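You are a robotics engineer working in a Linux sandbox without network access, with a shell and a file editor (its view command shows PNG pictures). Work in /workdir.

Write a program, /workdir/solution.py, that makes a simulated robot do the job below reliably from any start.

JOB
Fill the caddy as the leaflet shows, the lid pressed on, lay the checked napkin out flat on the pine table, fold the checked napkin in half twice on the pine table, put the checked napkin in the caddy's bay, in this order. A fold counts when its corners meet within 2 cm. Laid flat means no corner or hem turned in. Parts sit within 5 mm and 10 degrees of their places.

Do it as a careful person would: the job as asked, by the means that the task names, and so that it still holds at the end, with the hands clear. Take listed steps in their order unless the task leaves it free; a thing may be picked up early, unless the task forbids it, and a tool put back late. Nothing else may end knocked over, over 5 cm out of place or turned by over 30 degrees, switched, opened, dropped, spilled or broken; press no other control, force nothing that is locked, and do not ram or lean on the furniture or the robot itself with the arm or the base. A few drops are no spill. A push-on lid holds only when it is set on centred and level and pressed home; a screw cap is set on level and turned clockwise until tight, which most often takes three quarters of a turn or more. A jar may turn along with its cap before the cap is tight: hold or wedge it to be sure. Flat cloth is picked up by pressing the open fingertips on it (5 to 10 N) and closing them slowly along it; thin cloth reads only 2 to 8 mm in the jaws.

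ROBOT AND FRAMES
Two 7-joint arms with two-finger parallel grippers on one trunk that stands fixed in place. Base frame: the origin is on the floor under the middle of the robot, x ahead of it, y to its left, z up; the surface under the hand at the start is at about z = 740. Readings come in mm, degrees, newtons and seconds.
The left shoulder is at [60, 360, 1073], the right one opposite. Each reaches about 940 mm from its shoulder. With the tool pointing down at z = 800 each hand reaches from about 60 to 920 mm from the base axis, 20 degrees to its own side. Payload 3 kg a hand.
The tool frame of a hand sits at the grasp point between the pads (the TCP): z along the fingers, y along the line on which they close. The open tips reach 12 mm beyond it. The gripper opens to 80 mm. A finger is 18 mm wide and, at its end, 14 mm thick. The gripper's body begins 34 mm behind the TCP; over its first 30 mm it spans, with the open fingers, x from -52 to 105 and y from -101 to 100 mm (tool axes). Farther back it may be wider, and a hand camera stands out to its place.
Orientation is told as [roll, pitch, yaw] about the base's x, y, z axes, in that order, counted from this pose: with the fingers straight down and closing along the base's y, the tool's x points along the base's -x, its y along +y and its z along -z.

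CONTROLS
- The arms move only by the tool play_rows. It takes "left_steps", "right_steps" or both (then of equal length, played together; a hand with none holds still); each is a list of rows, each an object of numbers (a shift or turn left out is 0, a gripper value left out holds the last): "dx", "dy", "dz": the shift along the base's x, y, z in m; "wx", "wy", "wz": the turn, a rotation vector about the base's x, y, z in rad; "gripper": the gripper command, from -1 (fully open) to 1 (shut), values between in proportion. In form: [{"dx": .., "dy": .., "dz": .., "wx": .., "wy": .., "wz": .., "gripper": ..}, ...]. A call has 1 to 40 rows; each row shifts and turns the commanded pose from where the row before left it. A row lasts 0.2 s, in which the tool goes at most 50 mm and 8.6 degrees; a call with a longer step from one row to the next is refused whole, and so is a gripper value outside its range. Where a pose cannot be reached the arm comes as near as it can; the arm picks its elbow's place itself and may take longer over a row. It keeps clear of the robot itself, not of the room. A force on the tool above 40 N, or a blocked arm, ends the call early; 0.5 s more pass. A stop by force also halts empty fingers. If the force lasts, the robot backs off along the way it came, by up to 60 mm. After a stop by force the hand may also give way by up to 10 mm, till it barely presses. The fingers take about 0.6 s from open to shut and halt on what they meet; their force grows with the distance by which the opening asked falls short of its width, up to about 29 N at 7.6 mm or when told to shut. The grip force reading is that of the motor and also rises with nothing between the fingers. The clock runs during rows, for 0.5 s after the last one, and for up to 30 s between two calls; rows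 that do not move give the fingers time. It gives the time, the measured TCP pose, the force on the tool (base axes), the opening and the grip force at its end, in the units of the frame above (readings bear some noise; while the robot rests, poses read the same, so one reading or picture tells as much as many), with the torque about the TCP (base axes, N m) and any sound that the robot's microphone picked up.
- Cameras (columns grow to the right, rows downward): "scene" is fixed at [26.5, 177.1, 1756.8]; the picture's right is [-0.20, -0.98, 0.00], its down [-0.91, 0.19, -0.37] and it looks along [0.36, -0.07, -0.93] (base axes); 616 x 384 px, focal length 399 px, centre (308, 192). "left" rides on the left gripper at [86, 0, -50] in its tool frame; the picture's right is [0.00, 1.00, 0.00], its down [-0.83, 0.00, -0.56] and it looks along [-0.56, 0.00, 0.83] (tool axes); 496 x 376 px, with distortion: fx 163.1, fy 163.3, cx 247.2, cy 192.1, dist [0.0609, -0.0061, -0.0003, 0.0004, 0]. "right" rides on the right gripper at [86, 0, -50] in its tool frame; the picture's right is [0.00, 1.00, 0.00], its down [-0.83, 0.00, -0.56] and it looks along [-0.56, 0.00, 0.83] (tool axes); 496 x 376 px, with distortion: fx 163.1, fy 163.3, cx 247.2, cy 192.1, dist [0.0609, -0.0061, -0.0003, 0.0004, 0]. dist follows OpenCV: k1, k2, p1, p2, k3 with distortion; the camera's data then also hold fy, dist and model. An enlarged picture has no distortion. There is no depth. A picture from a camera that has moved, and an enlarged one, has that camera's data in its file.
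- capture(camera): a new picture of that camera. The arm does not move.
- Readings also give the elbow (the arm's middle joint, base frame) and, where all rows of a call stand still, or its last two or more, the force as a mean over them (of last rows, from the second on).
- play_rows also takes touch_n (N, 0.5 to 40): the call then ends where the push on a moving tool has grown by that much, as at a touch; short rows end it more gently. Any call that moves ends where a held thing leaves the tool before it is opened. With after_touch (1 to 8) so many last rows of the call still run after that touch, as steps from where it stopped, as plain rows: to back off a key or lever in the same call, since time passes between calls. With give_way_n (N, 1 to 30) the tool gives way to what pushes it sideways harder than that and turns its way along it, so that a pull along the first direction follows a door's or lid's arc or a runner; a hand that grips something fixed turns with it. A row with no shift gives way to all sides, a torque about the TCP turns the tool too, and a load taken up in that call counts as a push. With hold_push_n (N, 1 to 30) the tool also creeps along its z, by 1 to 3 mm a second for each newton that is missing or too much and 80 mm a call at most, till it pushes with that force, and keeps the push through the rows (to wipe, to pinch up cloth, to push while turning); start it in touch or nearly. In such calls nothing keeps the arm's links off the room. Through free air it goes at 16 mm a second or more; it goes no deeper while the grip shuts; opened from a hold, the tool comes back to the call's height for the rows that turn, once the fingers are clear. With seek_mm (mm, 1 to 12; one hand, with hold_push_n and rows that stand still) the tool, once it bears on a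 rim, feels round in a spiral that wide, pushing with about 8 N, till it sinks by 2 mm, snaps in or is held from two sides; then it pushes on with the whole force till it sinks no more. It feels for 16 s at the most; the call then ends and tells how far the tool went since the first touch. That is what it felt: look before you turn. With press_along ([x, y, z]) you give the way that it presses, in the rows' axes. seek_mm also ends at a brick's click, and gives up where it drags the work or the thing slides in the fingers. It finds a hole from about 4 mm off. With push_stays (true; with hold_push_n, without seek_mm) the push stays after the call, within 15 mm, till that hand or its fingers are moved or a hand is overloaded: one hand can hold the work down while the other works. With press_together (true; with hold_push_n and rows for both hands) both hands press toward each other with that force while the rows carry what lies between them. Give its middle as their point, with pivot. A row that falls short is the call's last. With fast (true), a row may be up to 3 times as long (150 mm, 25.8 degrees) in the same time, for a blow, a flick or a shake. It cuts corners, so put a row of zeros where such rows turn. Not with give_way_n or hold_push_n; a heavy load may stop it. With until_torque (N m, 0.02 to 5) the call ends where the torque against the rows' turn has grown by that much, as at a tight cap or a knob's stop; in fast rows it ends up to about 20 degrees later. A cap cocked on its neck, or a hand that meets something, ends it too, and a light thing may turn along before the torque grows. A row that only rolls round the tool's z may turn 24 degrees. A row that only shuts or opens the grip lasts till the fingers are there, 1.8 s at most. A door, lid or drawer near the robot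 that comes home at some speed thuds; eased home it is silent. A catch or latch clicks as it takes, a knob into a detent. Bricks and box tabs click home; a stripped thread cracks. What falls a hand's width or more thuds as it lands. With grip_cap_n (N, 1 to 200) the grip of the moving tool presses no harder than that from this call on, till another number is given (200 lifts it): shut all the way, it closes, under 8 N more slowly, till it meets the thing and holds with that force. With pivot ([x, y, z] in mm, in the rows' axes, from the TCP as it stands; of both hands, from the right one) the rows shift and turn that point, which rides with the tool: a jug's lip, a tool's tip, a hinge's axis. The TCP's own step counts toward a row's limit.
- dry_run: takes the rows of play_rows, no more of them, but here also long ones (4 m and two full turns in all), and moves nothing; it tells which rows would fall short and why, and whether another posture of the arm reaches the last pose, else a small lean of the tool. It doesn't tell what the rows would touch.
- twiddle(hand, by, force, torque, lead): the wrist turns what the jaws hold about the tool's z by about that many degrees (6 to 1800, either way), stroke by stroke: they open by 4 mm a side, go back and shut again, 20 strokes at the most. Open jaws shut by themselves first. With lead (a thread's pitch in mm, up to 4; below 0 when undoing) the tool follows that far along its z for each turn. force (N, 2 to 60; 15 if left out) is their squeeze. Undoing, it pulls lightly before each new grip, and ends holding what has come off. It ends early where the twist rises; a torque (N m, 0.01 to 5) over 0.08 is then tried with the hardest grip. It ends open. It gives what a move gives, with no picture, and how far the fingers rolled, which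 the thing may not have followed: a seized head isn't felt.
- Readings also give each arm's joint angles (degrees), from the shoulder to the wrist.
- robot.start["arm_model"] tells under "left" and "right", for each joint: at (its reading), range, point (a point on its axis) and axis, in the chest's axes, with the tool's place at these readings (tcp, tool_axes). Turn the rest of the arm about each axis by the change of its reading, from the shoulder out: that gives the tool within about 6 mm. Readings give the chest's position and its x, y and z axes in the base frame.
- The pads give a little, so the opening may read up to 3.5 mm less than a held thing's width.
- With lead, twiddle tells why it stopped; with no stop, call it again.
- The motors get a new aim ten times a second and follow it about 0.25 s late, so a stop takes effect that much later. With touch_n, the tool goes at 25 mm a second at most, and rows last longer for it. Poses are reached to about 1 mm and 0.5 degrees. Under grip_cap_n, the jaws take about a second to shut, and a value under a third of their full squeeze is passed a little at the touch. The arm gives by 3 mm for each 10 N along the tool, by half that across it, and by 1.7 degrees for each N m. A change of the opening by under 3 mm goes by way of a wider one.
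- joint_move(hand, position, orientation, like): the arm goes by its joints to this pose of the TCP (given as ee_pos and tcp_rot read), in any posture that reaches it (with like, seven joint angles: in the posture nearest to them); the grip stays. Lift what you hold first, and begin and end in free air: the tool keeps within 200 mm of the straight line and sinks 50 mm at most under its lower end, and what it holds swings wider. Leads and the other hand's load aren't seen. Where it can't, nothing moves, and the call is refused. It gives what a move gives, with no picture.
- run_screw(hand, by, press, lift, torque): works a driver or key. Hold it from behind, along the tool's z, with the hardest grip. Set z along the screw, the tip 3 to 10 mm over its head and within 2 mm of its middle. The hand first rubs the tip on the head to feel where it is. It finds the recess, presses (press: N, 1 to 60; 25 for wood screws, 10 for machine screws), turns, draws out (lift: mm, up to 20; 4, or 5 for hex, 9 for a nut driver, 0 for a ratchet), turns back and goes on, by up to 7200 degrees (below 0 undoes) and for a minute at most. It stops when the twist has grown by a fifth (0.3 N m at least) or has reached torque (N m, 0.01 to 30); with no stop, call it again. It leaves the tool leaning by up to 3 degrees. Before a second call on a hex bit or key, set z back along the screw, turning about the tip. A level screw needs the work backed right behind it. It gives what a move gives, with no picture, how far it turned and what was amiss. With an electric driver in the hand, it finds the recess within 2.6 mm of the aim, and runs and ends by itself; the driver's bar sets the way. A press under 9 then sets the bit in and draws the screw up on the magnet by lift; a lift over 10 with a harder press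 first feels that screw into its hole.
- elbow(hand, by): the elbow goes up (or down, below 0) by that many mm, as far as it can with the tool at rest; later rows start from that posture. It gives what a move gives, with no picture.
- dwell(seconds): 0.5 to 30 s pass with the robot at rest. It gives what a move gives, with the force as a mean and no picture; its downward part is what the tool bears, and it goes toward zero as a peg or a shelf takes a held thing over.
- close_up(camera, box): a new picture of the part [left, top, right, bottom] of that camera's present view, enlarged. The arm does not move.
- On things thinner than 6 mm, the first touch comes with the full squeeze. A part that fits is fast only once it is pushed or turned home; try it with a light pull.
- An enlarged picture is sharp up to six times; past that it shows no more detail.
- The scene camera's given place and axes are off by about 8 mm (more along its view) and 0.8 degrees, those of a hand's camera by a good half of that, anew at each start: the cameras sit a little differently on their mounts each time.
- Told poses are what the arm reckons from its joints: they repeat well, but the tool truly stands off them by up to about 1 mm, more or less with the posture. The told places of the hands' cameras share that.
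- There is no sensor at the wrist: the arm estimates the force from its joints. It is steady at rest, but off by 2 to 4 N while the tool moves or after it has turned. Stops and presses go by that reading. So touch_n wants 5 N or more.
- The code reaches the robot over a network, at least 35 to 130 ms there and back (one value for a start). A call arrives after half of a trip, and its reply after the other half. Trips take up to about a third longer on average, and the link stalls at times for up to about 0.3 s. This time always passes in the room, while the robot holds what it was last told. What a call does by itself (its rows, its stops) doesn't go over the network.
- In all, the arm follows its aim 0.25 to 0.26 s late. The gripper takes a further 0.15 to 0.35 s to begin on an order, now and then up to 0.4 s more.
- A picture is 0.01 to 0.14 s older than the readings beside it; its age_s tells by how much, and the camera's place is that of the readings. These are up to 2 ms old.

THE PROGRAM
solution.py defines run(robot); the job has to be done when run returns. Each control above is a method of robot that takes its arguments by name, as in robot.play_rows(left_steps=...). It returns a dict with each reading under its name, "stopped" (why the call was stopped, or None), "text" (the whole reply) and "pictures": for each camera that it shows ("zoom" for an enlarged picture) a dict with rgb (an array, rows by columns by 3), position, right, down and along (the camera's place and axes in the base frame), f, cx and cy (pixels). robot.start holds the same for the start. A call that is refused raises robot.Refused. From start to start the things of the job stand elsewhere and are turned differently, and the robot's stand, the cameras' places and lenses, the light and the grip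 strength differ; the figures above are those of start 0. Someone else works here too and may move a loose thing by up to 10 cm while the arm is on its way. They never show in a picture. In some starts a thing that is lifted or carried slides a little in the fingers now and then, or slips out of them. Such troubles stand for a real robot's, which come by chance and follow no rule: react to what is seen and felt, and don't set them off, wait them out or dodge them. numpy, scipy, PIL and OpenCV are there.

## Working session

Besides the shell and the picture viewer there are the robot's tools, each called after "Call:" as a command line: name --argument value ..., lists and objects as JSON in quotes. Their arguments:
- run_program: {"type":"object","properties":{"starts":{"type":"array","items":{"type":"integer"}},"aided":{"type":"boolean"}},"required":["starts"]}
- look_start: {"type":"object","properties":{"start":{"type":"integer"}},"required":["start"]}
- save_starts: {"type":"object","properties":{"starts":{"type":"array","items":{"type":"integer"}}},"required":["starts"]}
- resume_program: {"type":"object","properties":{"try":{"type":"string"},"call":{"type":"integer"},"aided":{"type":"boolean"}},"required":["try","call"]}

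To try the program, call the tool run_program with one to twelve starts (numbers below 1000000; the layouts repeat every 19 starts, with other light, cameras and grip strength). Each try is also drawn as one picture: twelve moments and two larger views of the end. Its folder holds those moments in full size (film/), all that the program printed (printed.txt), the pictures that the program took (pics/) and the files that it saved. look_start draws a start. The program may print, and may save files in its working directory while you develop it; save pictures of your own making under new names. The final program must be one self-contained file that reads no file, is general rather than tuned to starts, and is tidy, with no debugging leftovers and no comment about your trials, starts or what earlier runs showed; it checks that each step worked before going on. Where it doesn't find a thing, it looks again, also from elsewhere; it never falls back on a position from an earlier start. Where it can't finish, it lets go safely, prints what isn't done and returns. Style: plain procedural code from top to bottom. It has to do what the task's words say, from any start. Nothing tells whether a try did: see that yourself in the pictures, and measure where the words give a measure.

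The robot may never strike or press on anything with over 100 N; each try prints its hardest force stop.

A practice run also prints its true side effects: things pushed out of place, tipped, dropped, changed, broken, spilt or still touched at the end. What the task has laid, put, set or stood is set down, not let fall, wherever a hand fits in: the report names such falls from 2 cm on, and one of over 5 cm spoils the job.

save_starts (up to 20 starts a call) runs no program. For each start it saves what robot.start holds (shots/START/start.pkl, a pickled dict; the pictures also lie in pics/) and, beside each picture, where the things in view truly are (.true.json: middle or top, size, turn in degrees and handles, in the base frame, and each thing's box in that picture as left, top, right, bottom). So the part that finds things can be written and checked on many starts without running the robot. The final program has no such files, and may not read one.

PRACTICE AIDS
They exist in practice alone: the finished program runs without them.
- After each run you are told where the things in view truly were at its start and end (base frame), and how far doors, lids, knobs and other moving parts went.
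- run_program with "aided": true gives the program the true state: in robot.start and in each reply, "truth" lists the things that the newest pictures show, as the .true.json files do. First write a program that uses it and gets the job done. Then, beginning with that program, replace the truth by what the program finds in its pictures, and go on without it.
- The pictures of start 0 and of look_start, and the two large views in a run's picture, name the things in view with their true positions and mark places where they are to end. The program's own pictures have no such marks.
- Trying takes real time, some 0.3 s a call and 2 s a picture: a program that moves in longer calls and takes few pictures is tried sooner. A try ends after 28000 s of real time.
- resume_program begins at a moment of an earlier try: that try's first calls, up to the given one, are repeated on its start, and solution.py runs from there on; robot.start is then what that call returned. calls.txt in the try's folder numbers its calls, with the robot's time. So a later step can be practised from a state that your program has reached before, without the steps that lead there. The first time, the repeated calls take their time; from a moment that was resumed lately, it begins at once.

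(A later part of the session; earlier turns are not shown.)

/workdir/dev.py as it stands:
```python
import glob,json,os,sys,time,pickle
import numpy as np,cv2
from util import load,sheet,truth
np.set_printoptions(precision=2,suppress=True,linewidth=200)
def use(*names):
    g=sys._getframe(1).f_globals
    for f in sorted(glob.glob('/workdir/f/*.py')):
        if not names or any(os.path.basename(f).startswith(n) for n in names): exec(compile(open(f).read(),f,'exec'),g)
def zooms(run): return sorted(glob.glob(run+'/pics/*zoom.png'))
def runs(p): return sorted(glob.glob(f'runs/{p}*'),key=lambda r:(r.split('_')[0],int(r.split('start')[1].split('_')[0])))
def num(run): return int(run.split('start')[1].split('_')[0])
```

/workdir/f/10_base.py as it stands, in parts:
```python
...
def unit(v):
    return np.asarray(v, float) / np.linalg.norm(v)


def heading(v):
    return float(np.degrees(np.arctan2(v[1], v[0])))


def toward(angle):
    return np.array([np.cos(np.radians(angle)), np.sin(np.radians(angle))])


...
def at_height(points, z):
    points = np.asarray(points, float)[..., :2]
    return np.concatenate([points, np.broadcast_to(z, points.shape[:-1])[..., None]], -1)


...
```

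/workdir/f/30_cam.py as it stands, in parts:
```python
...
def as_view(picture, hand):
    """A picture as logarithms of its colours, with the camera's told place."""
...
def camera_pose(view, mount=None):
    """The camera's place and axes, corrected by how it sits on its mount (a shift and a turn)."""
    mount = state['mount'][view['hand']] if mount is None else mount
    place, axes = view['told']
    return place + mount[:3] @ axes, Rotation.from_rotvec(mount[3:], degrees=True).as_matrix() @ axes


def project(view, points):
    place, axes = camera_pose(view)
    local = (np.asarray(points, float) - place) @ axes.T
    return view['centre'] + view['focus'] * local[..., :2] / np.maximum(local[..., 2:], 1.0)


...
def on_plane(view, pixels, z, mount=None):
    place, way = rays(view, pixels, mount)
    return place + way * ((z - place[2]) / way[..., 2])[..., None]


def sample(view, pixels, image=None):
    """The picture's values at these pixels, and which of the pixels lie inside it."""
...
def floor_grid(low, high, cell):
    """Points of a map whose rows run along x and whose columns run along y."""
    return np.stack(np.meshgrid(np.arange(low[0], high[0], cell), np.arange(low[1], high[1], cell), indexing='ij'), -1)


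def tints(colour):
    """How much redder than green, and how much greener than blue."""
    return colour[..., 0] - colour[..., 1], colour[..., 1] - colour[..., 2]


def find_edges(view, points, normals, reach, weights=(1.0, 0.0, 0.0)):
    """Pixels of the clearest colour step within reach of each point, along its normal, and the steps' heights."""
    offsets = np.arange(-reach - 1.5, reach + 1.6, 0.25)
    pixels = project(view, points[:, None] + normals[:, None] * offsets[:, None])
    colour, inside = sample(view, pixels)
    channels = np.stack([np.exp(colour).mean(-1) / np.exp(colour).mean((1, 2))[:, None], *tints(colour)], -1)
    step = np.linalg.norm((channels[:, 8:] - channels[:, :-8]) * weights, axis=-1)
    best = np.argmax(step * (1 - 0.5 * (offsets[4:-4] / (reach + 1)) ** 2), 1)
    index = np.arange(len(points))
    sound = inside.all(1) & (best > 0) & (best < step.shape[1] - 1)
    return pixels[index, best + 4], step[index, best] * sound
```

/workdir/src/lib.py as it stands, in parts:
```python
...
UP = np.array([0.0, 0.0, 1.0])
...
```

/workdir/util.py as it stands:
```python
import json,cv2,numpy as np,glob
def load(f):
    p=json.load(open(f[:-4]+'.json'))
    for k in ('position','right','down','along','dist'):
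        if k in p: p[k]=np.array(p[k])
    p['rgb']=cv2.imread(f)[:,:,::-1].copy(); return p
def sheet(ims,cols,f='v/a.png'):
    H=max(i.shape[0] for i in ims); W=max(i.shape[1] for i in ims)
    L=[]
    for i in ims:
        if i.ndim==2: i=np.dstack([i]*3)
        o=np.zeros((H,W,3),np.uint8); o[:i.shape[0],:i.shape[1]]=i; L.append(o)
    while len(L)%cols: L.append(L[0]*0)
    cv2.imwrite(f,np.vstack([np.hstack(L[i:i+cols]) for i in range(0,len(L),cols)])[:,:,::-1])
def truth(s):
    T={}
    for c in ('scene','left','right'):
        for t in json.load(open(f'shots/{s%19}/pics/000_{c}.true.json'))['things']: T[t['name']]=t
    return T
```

View /workdir/v/a.png

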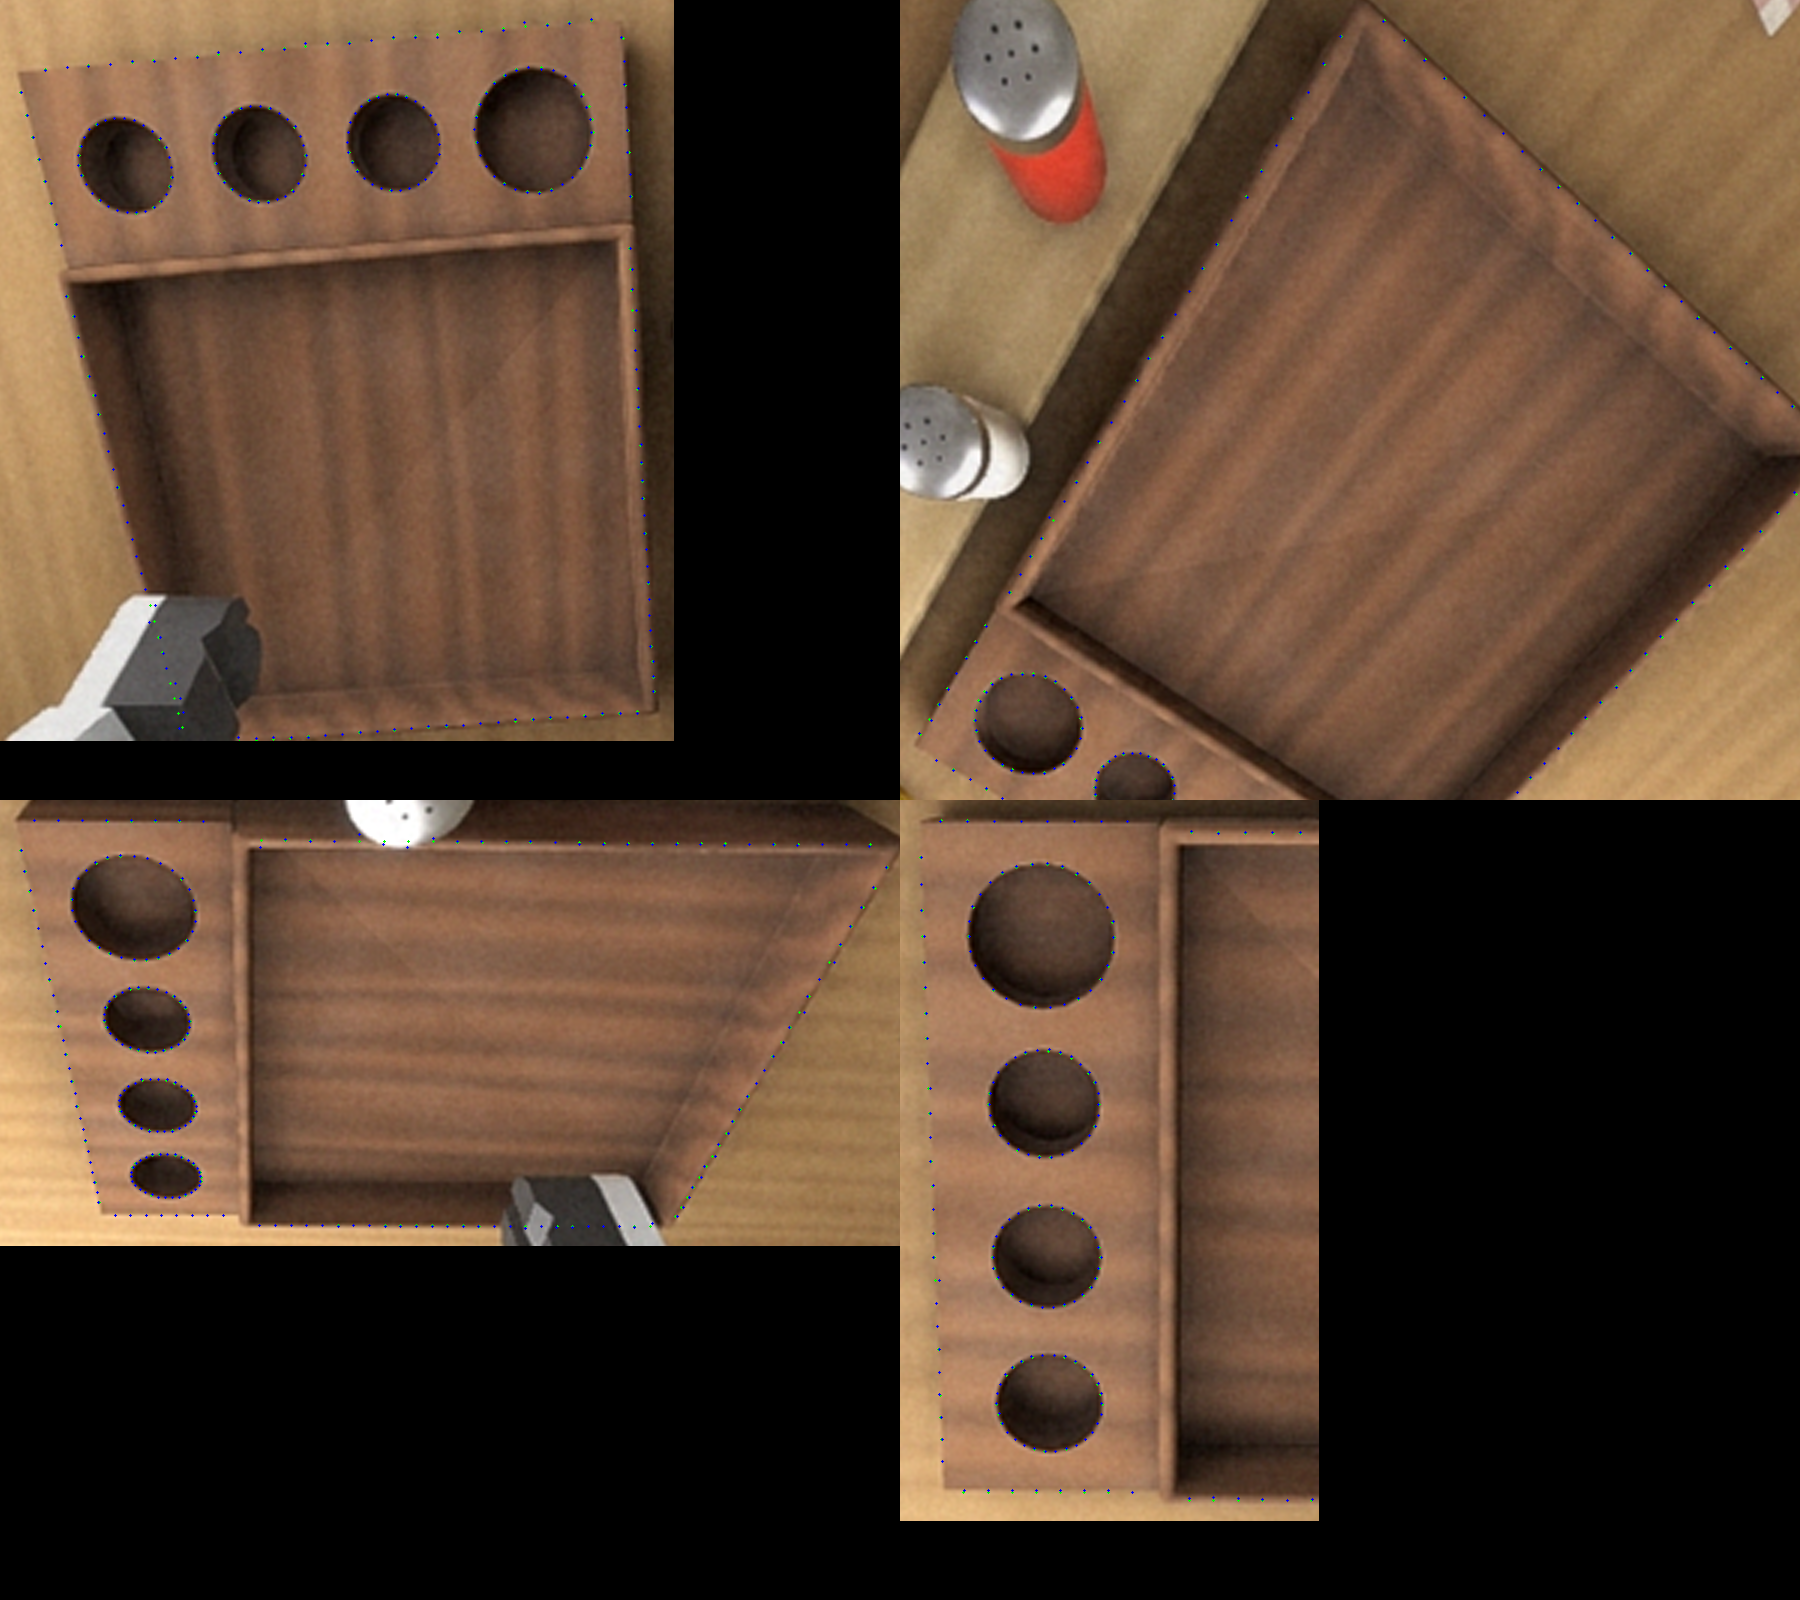

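```bash
cd /workdir && cat > f/40_caddy_vis.py <<'EOF'
# ---------------------------------------------------------------- finding the caddy

# In the caddy's own axes: the first runs from the wells to the bay, the second along the row of wells.
CADDY_HALF = np.array([147.0, 111.0])
WELL_TOP = TABLE + 22
BAY = np.array([36.0, 0.0])
WELLS = {'salt': (-111.0, -79.0, 17.2), 'pepper': (-111.0, -28.0, 17.2), 'chili': (-111.0, 23.0, 17.2),
         'pot': (-111.0, 76.0, 22.2)}


def from_frame(points, frame):
    """From the axes of something that lies at frame = (x, y, turn) to the base frame."""
    return frame[:2] + np.asarray(points, float) @ np.array([toward(frame[2]), toward(frame[2] + 90)])


def to_frame(points, frame):
    return (np.asarray(points, float)[..., :2] - frame[:2]) @ np.array([toward(frame[2]), toward(frame[2] + 90)]).T


def well_block_outline(wells):
    """Points on the top edges of the block of wells and on the rims of these wells, with their normals."""
    outline = [((-CADDY_HALF[0], t), (-1, 0)) for t in range(-104, 105, 5)]
    outline += [((t, side * CADDY_HALF[1]), (0, side)) for side in (-1, 1) for t in range(-142, -84, 4)]
    outline += [(WELLS[name][:2] + WELLS[name][2] * toward(angle), toward(angle))
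                for name in wells for angle in range(0, 360, 12)]
    return np.array(outline, float).transpose(1, 0, 2)


def spot_caddy(view, near=None):
    """The caddy's rough place (x, y, turn) by its red-brown wood and dark wells, and how well they match."""
    cell = 4.0
    middle = np.array([550.0, camera_pose(view)[0][1]]) if near is None else near[:2]
    half = 550 if near is None else 300
    grid = floor_grid(middle - half, middle + half, cell)
    colour, inside = sample(view, project(view, at_height(grid, WELL_TOP)))
    red, yellow = tints(colour)
    brown = red - yellow - np.percentile((red - yellow)[inside], 30)
    brown = np.where(inside, np.clip(brown / 0.1 - 1.8, -1, 1) * (brown < 0.7), 0).astype(np.float32)
    light = colour[..., 0]
    dark = np.where(inside, np.clip((cv2.blur(light, (15, 15)) - light) / 0.25, -1, 1), 0).astype(np.float32)
    patch = floor_grid((-192, -192), (193, 193), cell)
    best = (None, -1.0)
    for angle in np.arange(0, 360, 3) if near is None else near[2] + np.arange(-30, 31, 2):
        local = to_frame(patch, np.array([0.0, 0.0, angle]))
        edge = (np.abs(local) - CADDY_HALF).max(-1)
        rim = np.min([np.linalg.norm(local - well[:2], axis=-1) - well[2] for well in WELLS.values()], 0)
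        score = 0
        for image, inner, outer in ((brown, edge < 0, (edge > 0) & (edge < 14)), (dark, rim < 0, (rim > 0) & (rim < 8))):
            template = (inner / inner.sum() - outer / outer.sum()).astype(np.float32)
            score = score + cv2.filter2D(image, -1, template, borderType=cv2.BORDER_CONSTANT) / 4
        cell_at = np.unravel_index(np.argmax(score), score.shape)
        if score[cell_at] > best[1]:
            best = (np.append(grid[cell_at], angle), score[cell_at])
    return best


def fit_caddy(views, guesses, wells=tuple(WELLS), calibrate=False):
    """Refine the caddy's place on its edges, from a guess for each view; with calibrate, the cameras' mounts too.

    Also gives the least share of the outline that any view shows where it should be."""
    points, normals = well_block_outline(wells)
    hands = sorted({view['hand'] for view in views}) if calibrate else []

    def misfits(x, found):
        mounts = dict(state['mount'], **dict(zip(hands, x[3:].reshape(-1, 6))))
        seen = [to_frame(on_plane(view, pixels, WELL_TOP, mounts[view['hand']]), x) for view, (pixels, _) in zip(views, found)]
        return [((there - points) * normals).sum(1)[clear] for there, (_, clear) in zip(seen, found)]

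    def cost(x, found):
        return np.concatenate(misfits(x, found) + [(x[3:].reshape(-1, 6) / [4, 4, 4, 0.4, 0.4, 0.4]).ravel()])

    x = np.concatenate([guesses[0]] + [state['mount'][hand] for hand in hands])
    for reach in (7, 5, 3, 2):
        found = []
        for view, guess in zip(views, guesses):
            pixels, step = find_edges(view, at_height(from_frame(points, guess), WELL_TOP),
                                      at_height(from_frame(normals, guess) - guess[:2], 0.0), reach, (1.0, 1.5, 1.5))
            found.append((pixels, step > 0.08))
        if min(clear.sum() for _, clear in found) < 20:
            return x[:3], 0.0
        x = least_squares(cost, x, args=(found,), loss='soft_l1' if reach > 5 else 'cauchy', f_scale=reach / 4, max_nfev=20).x
        state['mount'].update(zip(hands, x[3:].reshape(-1, 6)))
        guesses = [x[:3]] * len(views)
    return x[:3], min(np.sum(np.abs(misfit) < 1.0) for misfit in misfits(x, found)) / len(points)


EOF
cat > t3.py <<'EOF'
from dev import *
use('10','30','40')
M={}; ims=[]
for run in runs('009'):
    Z=zooms(run); T=truth(num(run))
    state['mount']={h:np.zeros(6) for h in HANDS}
    V=[as_view(load(Z[i]),'right') for i in (0,6,8,10)]
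    ct=np.array(T['supper caddy']['centre'][:2]+[T['supper caddy']['yaw']+180.])
    t=time.time()
    c,s=spot_caddy(V[0]); G=[spot_caddy(v,c) for v in V]
    c,q=fit_caddy(V,[g[0] for g in G],calibrate=True)
    print(num(run),np.array([g[1] for g in G]),c-ct,round(q,2),state['mount']['right'],round(time.time()-t,1)); M[num(run)]=state['mount']['right']
    for n in ('salt shaker','pepper shaker','chili shaker','butter pot','butter pot lid'):
        best=None
        for i in (1,2,3,4,6,8,10):
            v=as_view(load(Z[i]),'right'); p=np.array(T[n]['centre']); u=project(v,p); pl,ax=camera_pose(v); k=v['focus']/((p-pl)@ax[2])
            ob=np.linalg.norm((p-pl)[:2])/(pl[2]-p[2])
            if (u>45*k).all() and u[0]<496-45*k and u[1]<376-45*k and (best is None or k*min(ob,0.6)>best[0]): best=(k*min(ob,0.6),v,u,k)
        if best is None: ims.append(np.zeros((190,190,3),np.uint8)); continue
        _,v,u,k=best; ims.append(cv2.resize(cv2.getRectSubPix(v['rgb'],(int(90*k),int(90*k)),tuple(u.tolist())),(190,190),interpolation=cv2.INTER_CUBIC))
pickle.dump(M,open('v/m009.pkl','wb'))
sheet(ims,10)
EOF
python3 t3.py
```

```text
0 [0.62 0.58 0.6  0.53] [ 0.69 -0.52  0.01] 0.9 [-4.45 -3.07  5.76  0.32  0.04  0.23] 1.4
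1 [0.6  0.67 0.61 0.57] [-0.21 -0.11 -0.39] 0.78 [ 4.32 -5.2  -5.39  0.18  0.32 -0.23] 1.4
2 [0.54 0.57 0.61 0.58] [0.99 0.49 0.  ] 0.76 [-1.15  1.82  3.91  0.36 -0.74 -0.44] 1.5
3 [0.67 0.62 0.65 0.62] [ 1.37  0.52 -0.04] 0.95 [-4.21 -4.88 -1.43  0.17 -0.   -0.43] 1.4
4 [0.67 0.61 0.64 0.59] [-0.17  0.39 -0.11] 0.88 [-5.98  1.15  0.51 -0.25  0.07 -0.01] 1.4
5 [0.56 0.65 0.65 0.59] [-0.48 -0.54 -0.62] 0.78 [-7.58  0.73 -2.35 -0.1  -0.08 -0.22] 1.4
6 [0.54 0.56 0.56 0.5 ] [ 1.34 -0.42 -0.35] 0.73 [ 1.18  0.61  6.57 -0.12 -0.44 -0.08] 1.4
7 [0.61 0.62 0.63 0.58] [ 1.65 -0.37 -0.25] 0.88 [ 4.69 -2.93  0.89  0.36 -0.08 -0.07] 1.4
8 [0.57 0.57 0.56 0.51] [-0.61  0.25  0.01] 0.91 [-1.92 -4.06  7.01 -0.    0.24 -0.04] 1.5
9 [0.56 0.59 0.47 0.55] [0.3  0.15 0.66] 0.61 [-3.24 -1.37 -8.96  0.08 -0.29  0.65] 1.4
```

View /workdir/v/a.png

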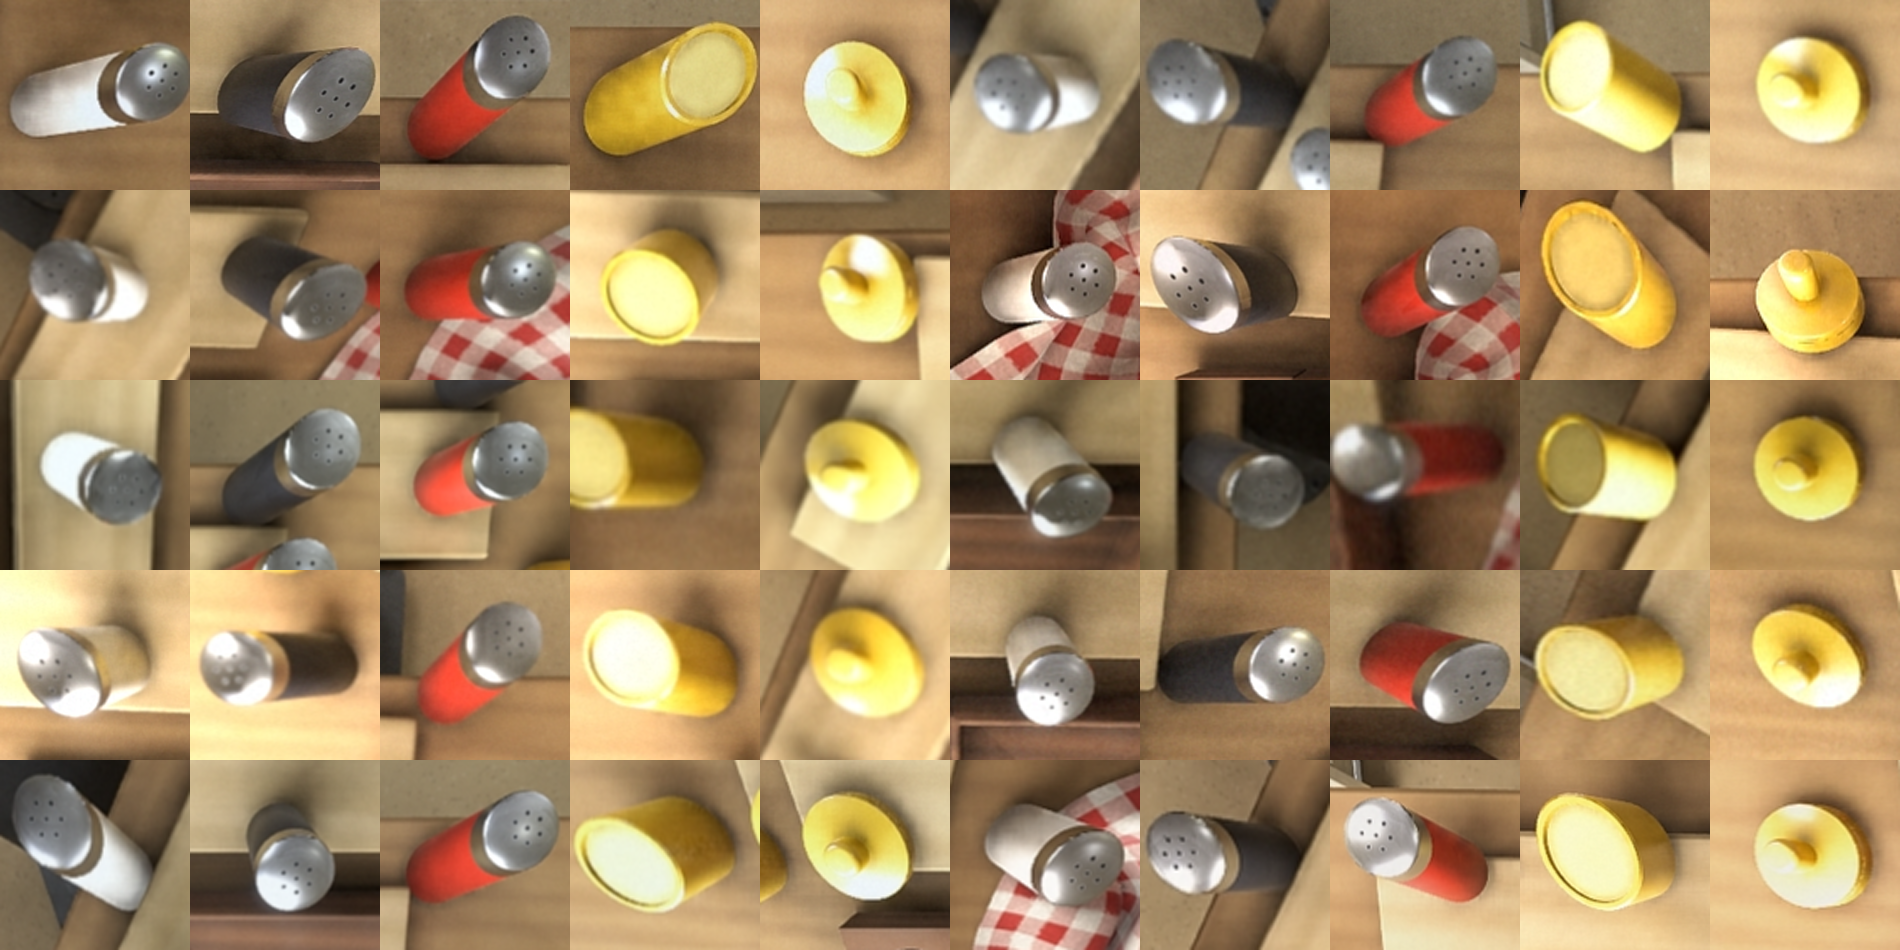

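```bash
cd /workdir && cat > t4.py <<'EOF'
from dev import *
use('10','30','40')
M=pickle.load(open('v/m009.pkl','rb'))
D={}
for run in runs('009'):
    Z=zooms(run); T=truth(num(run)); state['mount']={'right':M[num(run)]}
    c=np.array(T['supper caddy']['centre'][:2]+[T['supper caddy']['yaw']+180.])
    for i in (0,6,8,10):
        v=as_view(load(Z[i]),'right'); pl=camera_pose(v)[0]
        def col(P):
            C,ins=sample(v,project(v,np.array(P).reshape(1,-1,3))); C=C[ins]; return np.c_[np.array(tints(C)).T,C[:,1]]
        ring=floor_grid((-190,-150),(191,151),10.).reshape(-1,2); ring=ring[(np.abs(ring)-CADDY_HALF).max(1)>15]
        tb=np.median(col(at_height(from_frame(ring,c),740)),0)
        def add(k,P): D.setdefault(k,[]).append(col(P)-tb)
        D.setdefault('abs',[]).append(tb[None])
        add('table',at_height(from_frame(ring,c),740))
        add('caddy',at_height(from_frame(floor_grid((-60,-90),(130,90),15.).reshape(-1,2),c),746))
        add('board',at_height(np.array(T['shaker board']['centre'][:2])+floor_grid((-25,-140),(25,140),10.).reshape(-1,2),752))
        disc=floor_grid((-1,-1),(1.1,1.1),.25).reshape(-1,2); disc=disc[np.linalg.norm(disc,axis=1)<=1]
        for n in ('salt shaker','pepper shaker','chili shaker'):
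            p=np.array(T[n]['centre']); add('cap',at_height(p[:2]+disc*11,p[2]+30))
            ob=np.linalg.norm((p-pl)[:2])/(pl[2]-p[2]); d=unit((pl-p)[:2])
            if ob>0.4: add(n,[at_height(p[:2]+16*toward(heading(d)+a),p[2]+z) for a in(-40,-20,0,20,40) for z in(-20,-10,0,8)])
        p=np.array(T['butter pot']['centre']); add('butter',at_height(p[:2]+disc*13,p[2]+20)); d=unit((pl-p)[:2])
        if np.linalg.norm((p-pl)[:2])/(pl[2]-p[2])>0.4: add('pot',[at_height(p[:2]+21*toward(heading(d)+a),p[2]+z) for a in(-40,-20,0,20,40) for z in(-10,0,8)])
        p=np.array(T['butter pot lid']['centre']); add('lid',at_height(p[:2]+disc*20,p[2]))
im=np.full((800,1000,3),255,np.uint8)
cols=dict(table=(200,140,60),caddy=(90,40,20),board=(0,200,200),cap=(120,120,255),butter=(0,200,0),pot=(255,200,0),lid=(255,0,255)); cols.update({'salt shaker':(180,180,180),'pepper shaker':(0,0,0),'chili shaker':(255,0,0)})
for k,L in D.items():
    A=np.vstack(L); print(k.ljust(14),*[np.percentile(A[:,j],[3,15,50,85,97]) for j in range(3)])
    if k in cols:
        for a in A[np.random.permutation(len(A))[:700]]: cv2.circle(im,(int(300+a[0]*500),int(500-a[1]*500)),2,cols[k],-1)
sheet([im],1)
EOF
python3 t4.py
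```

```text
abs            [0.17 0.18 0.22 0.26 0.28] [0.28 0.3  0.34 0.38 0.39] [4.65 4.76 4.92 5.01 5.12]
table          [-0.19 -0.07  0.    0.04  0.12] [-0.3  -0.06  0.    0.04  0.07] [-0.95 -0.52  0.    0.34  0.51]
caddy          [0.04 0.06 0.09 0.11 0.14] [-0.13 -0.1  -0.08 -0.05 -0.03] [-0.83 -0.56 -0.32 -0.12  0.  ]
board          [-0.25 -0.15 -0.08 -0.05  0.  ] [-0.31 -0.09 -0.04  0.    0.36] [-0.39  0.02  0.29  0.55  0.75]
cap            [-0.25 -0.22 -0.19 -0.18 -0.14] [-0.36 -0.33 -0.3  -0.26 -0.22] [-0.42 -0.27 -0.07  0.26  0.63]
salt shaker    [-0.26 -0.22 -0.17 -0.11 -0.06] [-0.37 -0.32 -0.26 -0.16  0.02] [-0.32  0.01  0.34  0.58  0.65]
pepper shaker  [-0.2  -0.17 -0.13 -0.07 -0.01] [-0.36 -0.34 -0.26 -0.13 -0.04] [-1.4  -1.11 -0.82 -0.48 -0.15]
chili shaker   [-0.18  0.58  0.78  0.9   0.96] [-0.32 -0.12 -0.05  0.02  0.12] [-1.26 -1.05 -0.78 -0.49 -0.28]
butter         [-0.26 -0.25 -0.2  -0.11 -0.05] [-0.32 -0.18 -0.01  0.22  0.29] [0.1  0.42 0.55 0.74 0.91]
pot            [-0.24 -0.17 -0.    0.09  0.14] [-0.05  0.3   0.67  0.88  0.98] [-0.4  -0.23  0.24  0.55  0.69]
lid            [-0.26 -0.23 -0.16 -0.02  0.07] [-0.28 -0.04  0.3   0.72  1.14] [-0.09  0.2   0.49  0.67  0.89]
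```

View /workdir/v/a.png

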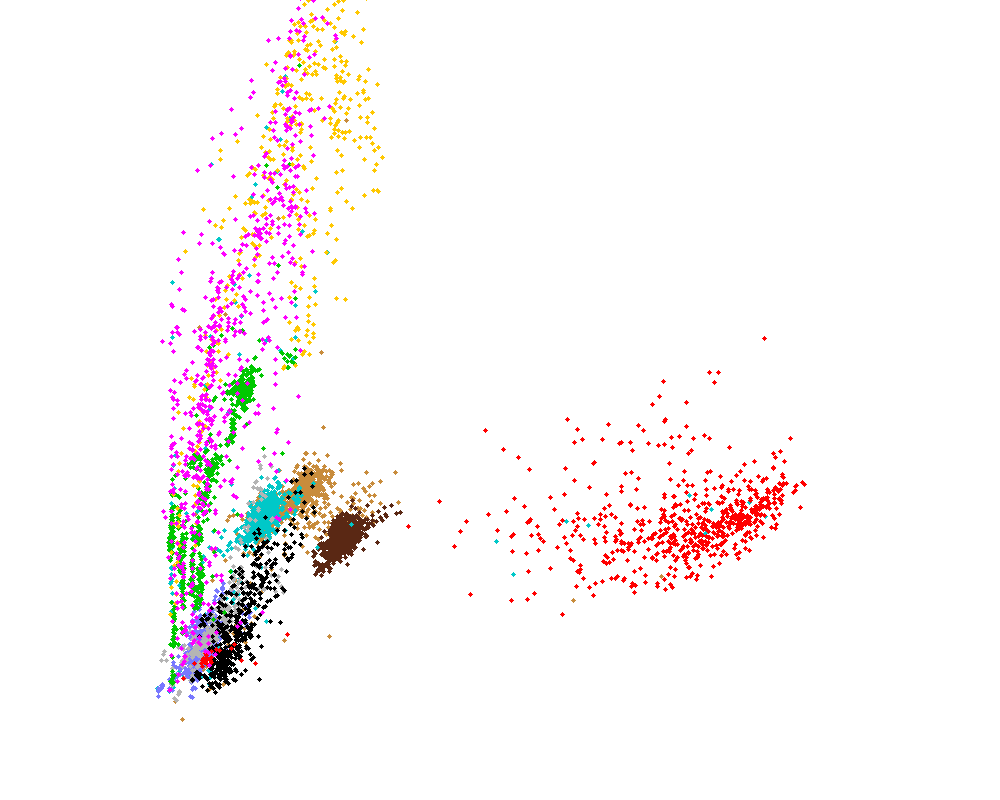

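```bash
cd /workdir && python3 - <<'EOF'
import re
s=open('f/30_cam.py').read()
s=s.replace('''def find_edges(''','''def ramp(value, low, high):
    """0 at low, 1 at high, and in proportion between them."""
    return np.clip((value - low) / (high - low), 0, 1)


def likeness(colour, hand):
    """How grey, how red and how yellow a colour is, each from 0 to 1, judged against the table's wood."""
    red, yellow = tints(colour - state['wood'][hand])
    return (ramp(yellow, -0.12, -0.2) * ramp(red, 0.1, 0.0), ramp(red, 0.25, 0.5),
            ramp(yellow - 1.3 * red, 0.1, 0.2) * ramp(yellow, -0.3, -0.2))


def find_edges(''')
open('f/30_cam.py','w').write(s)
s=open('f/40_caddy_vis.py').read()
s+='''def wood_colour(views, caddy):
    """The table's colour, from a strip round the caddy."""
    strip = floor_grid(-CADDY_HALF - 45, CADDY_HALF + 45, 6.0).reshape(1, -1, 2)
    strip = at_height(from_frame(strip[:, (np.abs(strip[0]) - CADDY_HALF).max(1) > 15], caddy), TABLE)
    colour = np.concatenate([values[inside] for values, inside in (sample(view, project(view, strip)) for view in views)])
    red, yellow = np.median(tints(colour), 1)
    return np.median(colour[:, 1]) + np.array([red, 0, -yellow])


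'''
open('f/40_caddy_vis.py','w').write(s)
EOF
cat > f/50_parts_vis.py <<'EOF'
# ---------------------------------------------------------------- finding the parts

# A part's pose is the middle of its base and its axis. Its shape: radius, the heights between which it is that
# wide, and its whole height.
SHAKERS = ('salt', 'pepper', 'chili')
SHAPES = dict.fromkeys(SHAKERS, (16.0, 1.0, 60.0, 64.0)) | {'pot': (21.0, 0.5, 41.5, 42.0), 'lid': (24.5, 0.5, 11.0, 27.0)}
KNOB = (6.5, 13.0, 26.0)
BOARD = 12.0


def dot(a, b):
    return (a * b).sum(-1, keepdims=True)


def cylinder_outline(base, axis, eye, radius, low, high):
    """For each pose, points on a cylinder's outline as the eye sees it, ways outward there, and points on its face."""
    base, axis = base[:, None], axis[:, None]
    rise = dot(eye - base, axis)
    near = eye - base - rise * axis
    away = np.sqrt(dot(near, near)) + 1e-6
    near = near / away
    side = np.cross(axis, near)
    graze = np.arccos(np.minimum(radius / away, 1))
    share = np.linspace(-0.95, 0.95, 20)[:, None]
    points, outward = [], []
    for height, sign in ((low, -1), (high, 1)):
        angle = np.where(sign * (rise - height) > 0, np.pi + share * (np.pi - graze), share * graze)
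        spoke = np.cos(angle) * near + np.sin(angle) * side
        points.append(base + height * axis + radius * spoke)
        outward.append(spoke + sign * axis)
    for sign in (-1, 1):
        spoke = np.cos(graze) * near + sign * np.sin(graze) * side
        points.append(base + (low + (share + 1) / 2 * (high - low)) * axis + radius * spoke)
        outward.append(spoke + 0 * share)
    face = np.cos(0.6 * graze * share) * near + np.sin(0.6 * graze * share) * side
    return np.stack(points, 1), np.stack(outward, 1), base + radius * face


def part_scores(views, name, base, axis, margin):
    """How well each pose of the part agrees with the views: its colours inside the outline, a step across it."""
    total, weight = 0.0, 1e-6
    for view in views:
        eye = camera_pose(view)[0]
        points, outward, face = cylinder_outline(base, axis, eye, *SHAPES[name][:3])
        inner, inside = sample(view, project(view, points - margin * outward))
        outer, _ = sample(view, project(view, points + margin * outward))
        body, _ = sample(view, project(view, face[:, :, None] + axis[:, None, None] * SHAPES[name][2]
                                       * np.array([0.2, 0.4, 0.6])[:, None]))
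        spokes = np.cross(axis[:, None], np.random.default_rng(0).normal(size=(24, 3)))
        top, _ = sample(view, project(view, base[:, None] + (SHAPES[name][2] + 1) * axis[:, None] + spokes
                                      / np.sqrt(dot(spokes, spokes)) * SHAPES[name][0] * np.linspace(0.3, 0.8, 24)[:, None]))
        steep = ramp(dot(unit(eye - base.mean(0)), axis), 0.99, 0.95)
        length = np.linalg.norm(np.gradient(project(view, points), axis=2), axis=-1)
        length = length / length.sum((1, 2), keepdims=True) * inside
        difference = np.stack([(inner - outer).mean(-1), *(2 * tint for tint in tints(inner - outer))], -1)
        step = np.minimum(np.linalg.norm(difference, axis=-1) / 0.5, 1)
        contrast = part_likeness(inner, name, view) - part_likeness(outer, name, view)
        own = part_likeness(body, name, view, True).mean((1, 2))
        crown = (likeness(top, view['hand'])[0] if name in SHAKERS else part_likeness(top, name, view)).mean(1)
        seen = length.sum((1, 2))
        total += (length * (0.3 * step + 0.3 * contrast)).sum((1, 2))
        total += seen * (0.2 * crown + 0.2 * (steep[:, 0] * own + (1 - steep[:, 0]) * 0.6))
        weight += seen
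    return total / np.maximum(weight, 0.7 * len(views))


def part_likeness(colour, name, view, body_only=False):
    grey, red, yellow = likeness(colour, view['hand'])
    light = colour[..., 1] - state['wood'][view['hand']][1]
    if name not in SHAKERS:
        return np.maximum(yellow, 0.6 * grey * (colour.min(-1) > 5.35))
    if name == 'chili':
        return red if body_only else np.maximum(red, grey)
    if not body_only:
        return grey
    return (1 - red) * (0.4 + 0.6 * grey) * (ramp(light, -0.5, -0.1) if name == 'salt' else ramp(light, -0.1, -0.5))


def fit_part(views, name, base, axis, spread=6.0, lean=8.0, finest=1.0):
    """The best pose near the given one, by a search that narrows round its best tries, and its score."""
    random = np.random.default_rng(1)
    middle = SHAPES[name][2] / 2
    mean, scatter = np.zeros(6), np.diag(np.repeat([spread, np.radians(lean)], 3) ** 2)
    for margin in np.geomspace(max(0.7 * spread, finest), finest, 12):
        tries = random.multivariate_normal(mean, scatter, 120)
        axes = axis + np.cross(tries[:, 3:], axis)
        axes /= np.sqrt(dot(axes, axes))
        bases = base + middle * (axis - axes) + tries[:, :3]
        best = np.argsort(-part_scores(views, name, bases, axes, margin))[:16]
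        scatter = 0.35 * scatter + 0.65 * (tries[best] - mean).T @ (tries[best] - mean) / len(best)
        mean = tries[best].mean(0)
    base, axis = bases[best].mean(0), unit(axes[best].mean(0))
    return base, axis, part_scores(views, name, base[None], axis[None], max(finest, 1.5))[0]


def part_seeds(views, name, grid):
    """Poses worth a closer fit: standing or lying, where the views agree on the part's colours."""
    radius, _, high, _ = SHAPES[name]
    cell = grid[1, 0, 0] - grid[0, 0, 0]
    solid = 0.0
    for z in TABLE + np.array([high / 2, 0.8 * high + BOARD / 2]):
        layers = [sample(view, project(view, at_height(grid, z))) for view in views]
        like = [np.where(inside, part_likeness(colour, name, view), np.nan) for view, (colour, inside) in zip(views, layers)]
        solid = np.maximum(solid, np.nan_to_num(np.fmin.reduce(like)))
    solid = cv2.blur(solid.astype(np.float32), (int(radius / cell),) * 2)
    spots = grid[::2, ::2][solid[::2, ::2] > 0.55]
    poses = [(at_height(spots, z), UP) for z in (TABLE, TABLE + BOARD)]
    if name != 'lid':
        lying = [at_height(toward(angle), 0.0) for angle in range(0, 360, 30)]
        poses += [(at_height(spots, TABLE + radius + BOARD / 3) - high / 2 * axis, axis) for axis in lying]
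    return poses


EOF
cat > t5.py <<'EOF'
from dev import *
use('10','30','40','50')
M=pickle.load(open('v/m009.pkl','rb'))
N={'salt':'salt shaker','pepper':'pepper shaker','chili':'chili shaker','pot':'butter pot','lid':'butter pot lid'}
def draw(v,name,b,a,S=150):
    p=b+a*SHAPES[name][3]/2; u=project(v,p); pl,ax=camera_pose(v); k=v['focus']/((p-pl)@ax[2]); z=S/(90*k)
    im=cv2.warpAffine(v['rgb'],np.array([[z,0,S/2-(u[0]-.5)*z-.5],[0,z,S/2-(u[1]-.5)*z-.5]]),(S,S),flags=cv2.INTER_CUBIC)
    for q in project(v,cylinder_outline(b[None],a[None],pl,*SHAPES[name][:3])[0].reshape(-1,3)): cv2.circle(im,tuple(((q-u)*z+S/2).astype(int).tolist()),0,(0,255,0),-1)
    return im
if __name__=='__main__':
  ims=[]
  for run in runs('009'):
    Z=zooms(run); T=truth(num(run)); state['mount']={'right':M[num(run)]}
    c=np.array(T['supper caddy']['centre'][:2]+[T['supper caddy']['yaw']+180.])
    V=[as_view(load(Z[i]),'right') for i in (0,6,8,10,1,2,3,4)]
    state['wood']={'right':wood_colour(V[:4],c)}
    out=''
    for n in N:
        b0=np.array(T[N[n]]['centre'])-[0,0,SHAPES[n][3]/2]
        W=[v for v in V if sample(v,project(v,b0[None,None]+[[[0,0,0],[0,0,50]]]))[1].all()]
        if not W: W=V[:1]
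        t=time.time(); b,a,s=fit_part(W,n,b0+[3,-3,2],UP,lean=10)
        e=b+a*SHAPES[n][3]/2-T[N[n]]['centre']
        out+=' | %s(%d) %4.1f %4.1f %4.1f t%2.0f/%2.0f s%.2f'%(n[:3],len(W),*e,np.degrees(np.arccos(a[2])),T[N[n]]['tilt'],s)
        ims.append(draw(W[-1],n,b,a,190))
    print(num(run),out,round(time.time()-t,2))
  sheet(ims,10)
EOF
python3 t5.py
```

```text
0  | sal(3)  0.3  0.7 -1.1 t 2/ 0 s0.75 | pep(5) -0.0 -0.4  0.4 t 2/ 0 s0.85 | chi(3)  0.5 -0.8  1.2 t 1/ 0 s0.93 | pot(2)  0.5 -0.8 -0.2 t 2/ 0 s0.78 | lid(5)  0.8 -0.6  0.2 t 6/ 0 s0.90 0.35
1  | sal(7)  0.1  0.2  0.8 t 1/ 0 s0.87 | pep(6) -1.2  1.0  1.0 t 0/ 0 s0.76 | chi(3)  1.1  0.5  1.1 t 2/ 0 s0.88 | pot(3) -0.3  1.8  2.6 t18/20 s0.89 | lid(4) -1.6  0.2  0.2 t 1/ 0 s0.89 0.32
2  | sal(7)  1.2 -0.8  1.9 t 2/ 0 s0.90 | pep(5)  0.1 -0.2  1.8 t 3/ 0 s0.83 | chi(3)  0.3  3.8 -3.5 t 1/ 0 s0.79 | pot(6)  0.5  0.6  2.0 t 2/ 0 s0.91 | lid(4)  2.4  0.2 -1.8 t15/16 s0.92 0.32
3  | sal(5)  1.2  0.3  1.6 t 2/ 1 s0.79 | pep(5)  0.8  0.8  1.8 t 1/ 0 s0.81 | chi(3) -1.3  4.7 -6.0 t 1/ 0 s0.81 | pot(5)  1.4 -0.4  2.4 t 3/ 0 s0.98 | lid(3)  3.6  2.5  3.6 t22/20 s0.95 0.24
4  | sal(5) -0.3 -0.2  1.0 t 2/ 0 s0.93 | pep(3) -1.3  2.0 -0.3 t 1/ 0 s0.84 | chi(4) -0.2  0.9  1.6 t 2/ 0 s0.90 | pot(3) -0.5 -7.3 13.5 t 2/ 0 s0.88 | lid(5)  0.7 -0.2  1.1 t 6/ 0 s0.90 0.39
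5  | sal(5)  0.0 -0.2  2.5 t 1/ 0 s0.88 | pep(5) -0.5  1.1  2.0 t 1/ 0 s0.86 | chi(4)  0.5  0.7  1.3 t 3/ 0 s0.76 | pot(7) -1.5  1.1  3.1 t26/23 s0.89 | lid(5) -2.7 -0.4 -0.0 t 2/ 0 s0.90 0.37
6  | sal(5)  2.1 -0.1  1.0 t 2/ 0 s0.75 | pep(4)  1.0 -5.0 -1.0 t12/ 0 s0.66 | chi(3)  1.1  1.6 -1.0 t 1/ 0 s0.93 | pot(4)  1.7  2.3  2.2 t 4/ 0 s0.80 | lid(5)  2.7 -0.9  3.1 t14/ 0 s0.89 0.42
7  | sal(5)  2.4 -0.1  2.3 t 1/ 0 s0.90 | pep(3)  2.1  7.4 -7.6 t 2/ 0 s0.81 | chi(5)  1.9  0.3  2.0 t 3/ 0 s0.90 | pot(5)  0.9 -0.0  0.6 t 3/ 0 s0.94 | lid(6) -0.2 -0.1  0.8 t 3/ 0 s0.93 0.47
8  | sal(5) -0.4 -0.3  2.0 t 1/ 0 s0.87 | pep(5) -0.6  0.2  1.7 t 1/ 0 s0.82 | chi(3) -1.4  2.4 -1.5 t 2/ 0 s0.80 | pot(5) -0.7  0.4  0.8 t 2/ 0 s0.87 | lid(6) -0.7 -0.1  0.4 t 3/ 0 s0.91 0.41
9  | sal(5) -0.8 -0.4  2.4 t 2/ 2 s0.84 | pep(6) -0.3 -0.8  2.0 t 3/ 0 s0.78 | chi(3) -0.1 -2.9 -0.4 t 2/ 0 s0.90 | pot(5)  0.1 -0.5  0.5 t 2/ 0 s0.92 | lid(4)  1.4 -3.0 -2.2 t 4/ 0 s0.88 0.27
```

View /workdir/v/a.png

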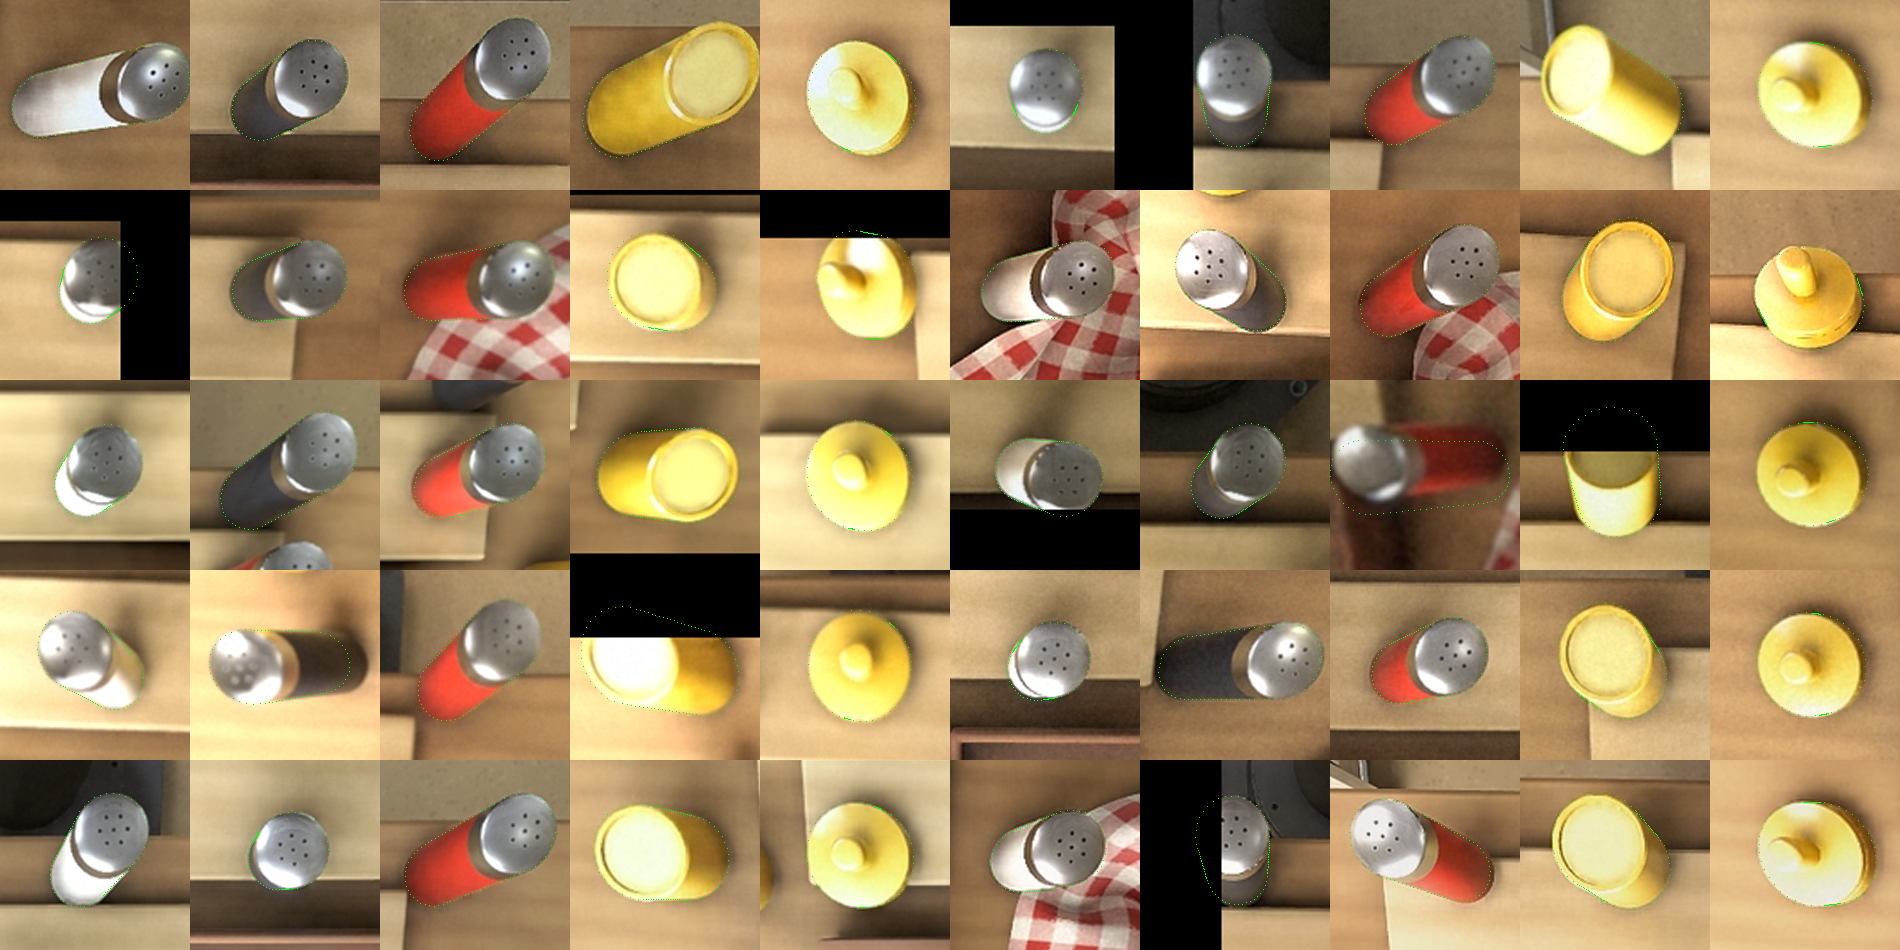

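```bash
cd /workdir && cat > t6.py <<'EOF'
from t5 import *
run=runs('009')[5]; Z=zooms(run); T=truth(5); state['mount']={'right':M[5]}
b0=np.array(T['chili shaker']['centre'])-[0,0,32]
ims=[]
for i in (0,6,8,10,1,2,3,4):
    v=as_view(load(Z[i]),'right'); im=v['rgb'].copy(); print(i,v['focus'],v['centre'],project(v,b0),load(Z[i])['age_s'])
    for q in project(v,cylinder_outline(b0[None],UP[None],camera_pose(v)[0],16,1,60)[0].reshape(-1,3)): cv2.circle(im,tuple(np.clip(q,-9,999).astype(int).tolist()),0,(0,255,0),-1)
    ims.append(im)
sheet(ims[:3],3)
EOF
python3 t6.py
```

```text
0 225.7 [247.2 248.9] [387.04 240.8 ] 0.04
6 225.7 [247.2 248.9] [269.3  355.84] 0.027
8 225.7 [247.2 248.9] [331.72  39.88] 0.05
10 225.7 [247.2 248.9] [438.16 226.76] 0.031
1 225.7 [247.2 248.9] [ 66.67 230.69] 0.03
2 386.9 [462.  386.1] [701.36 372.65] 0.037
3 386.9 [ 30.8 386.1] [270.04 372.78] 0.041
4 373.4 [454.4 140.5] [685.35 127.56] 0.024
```

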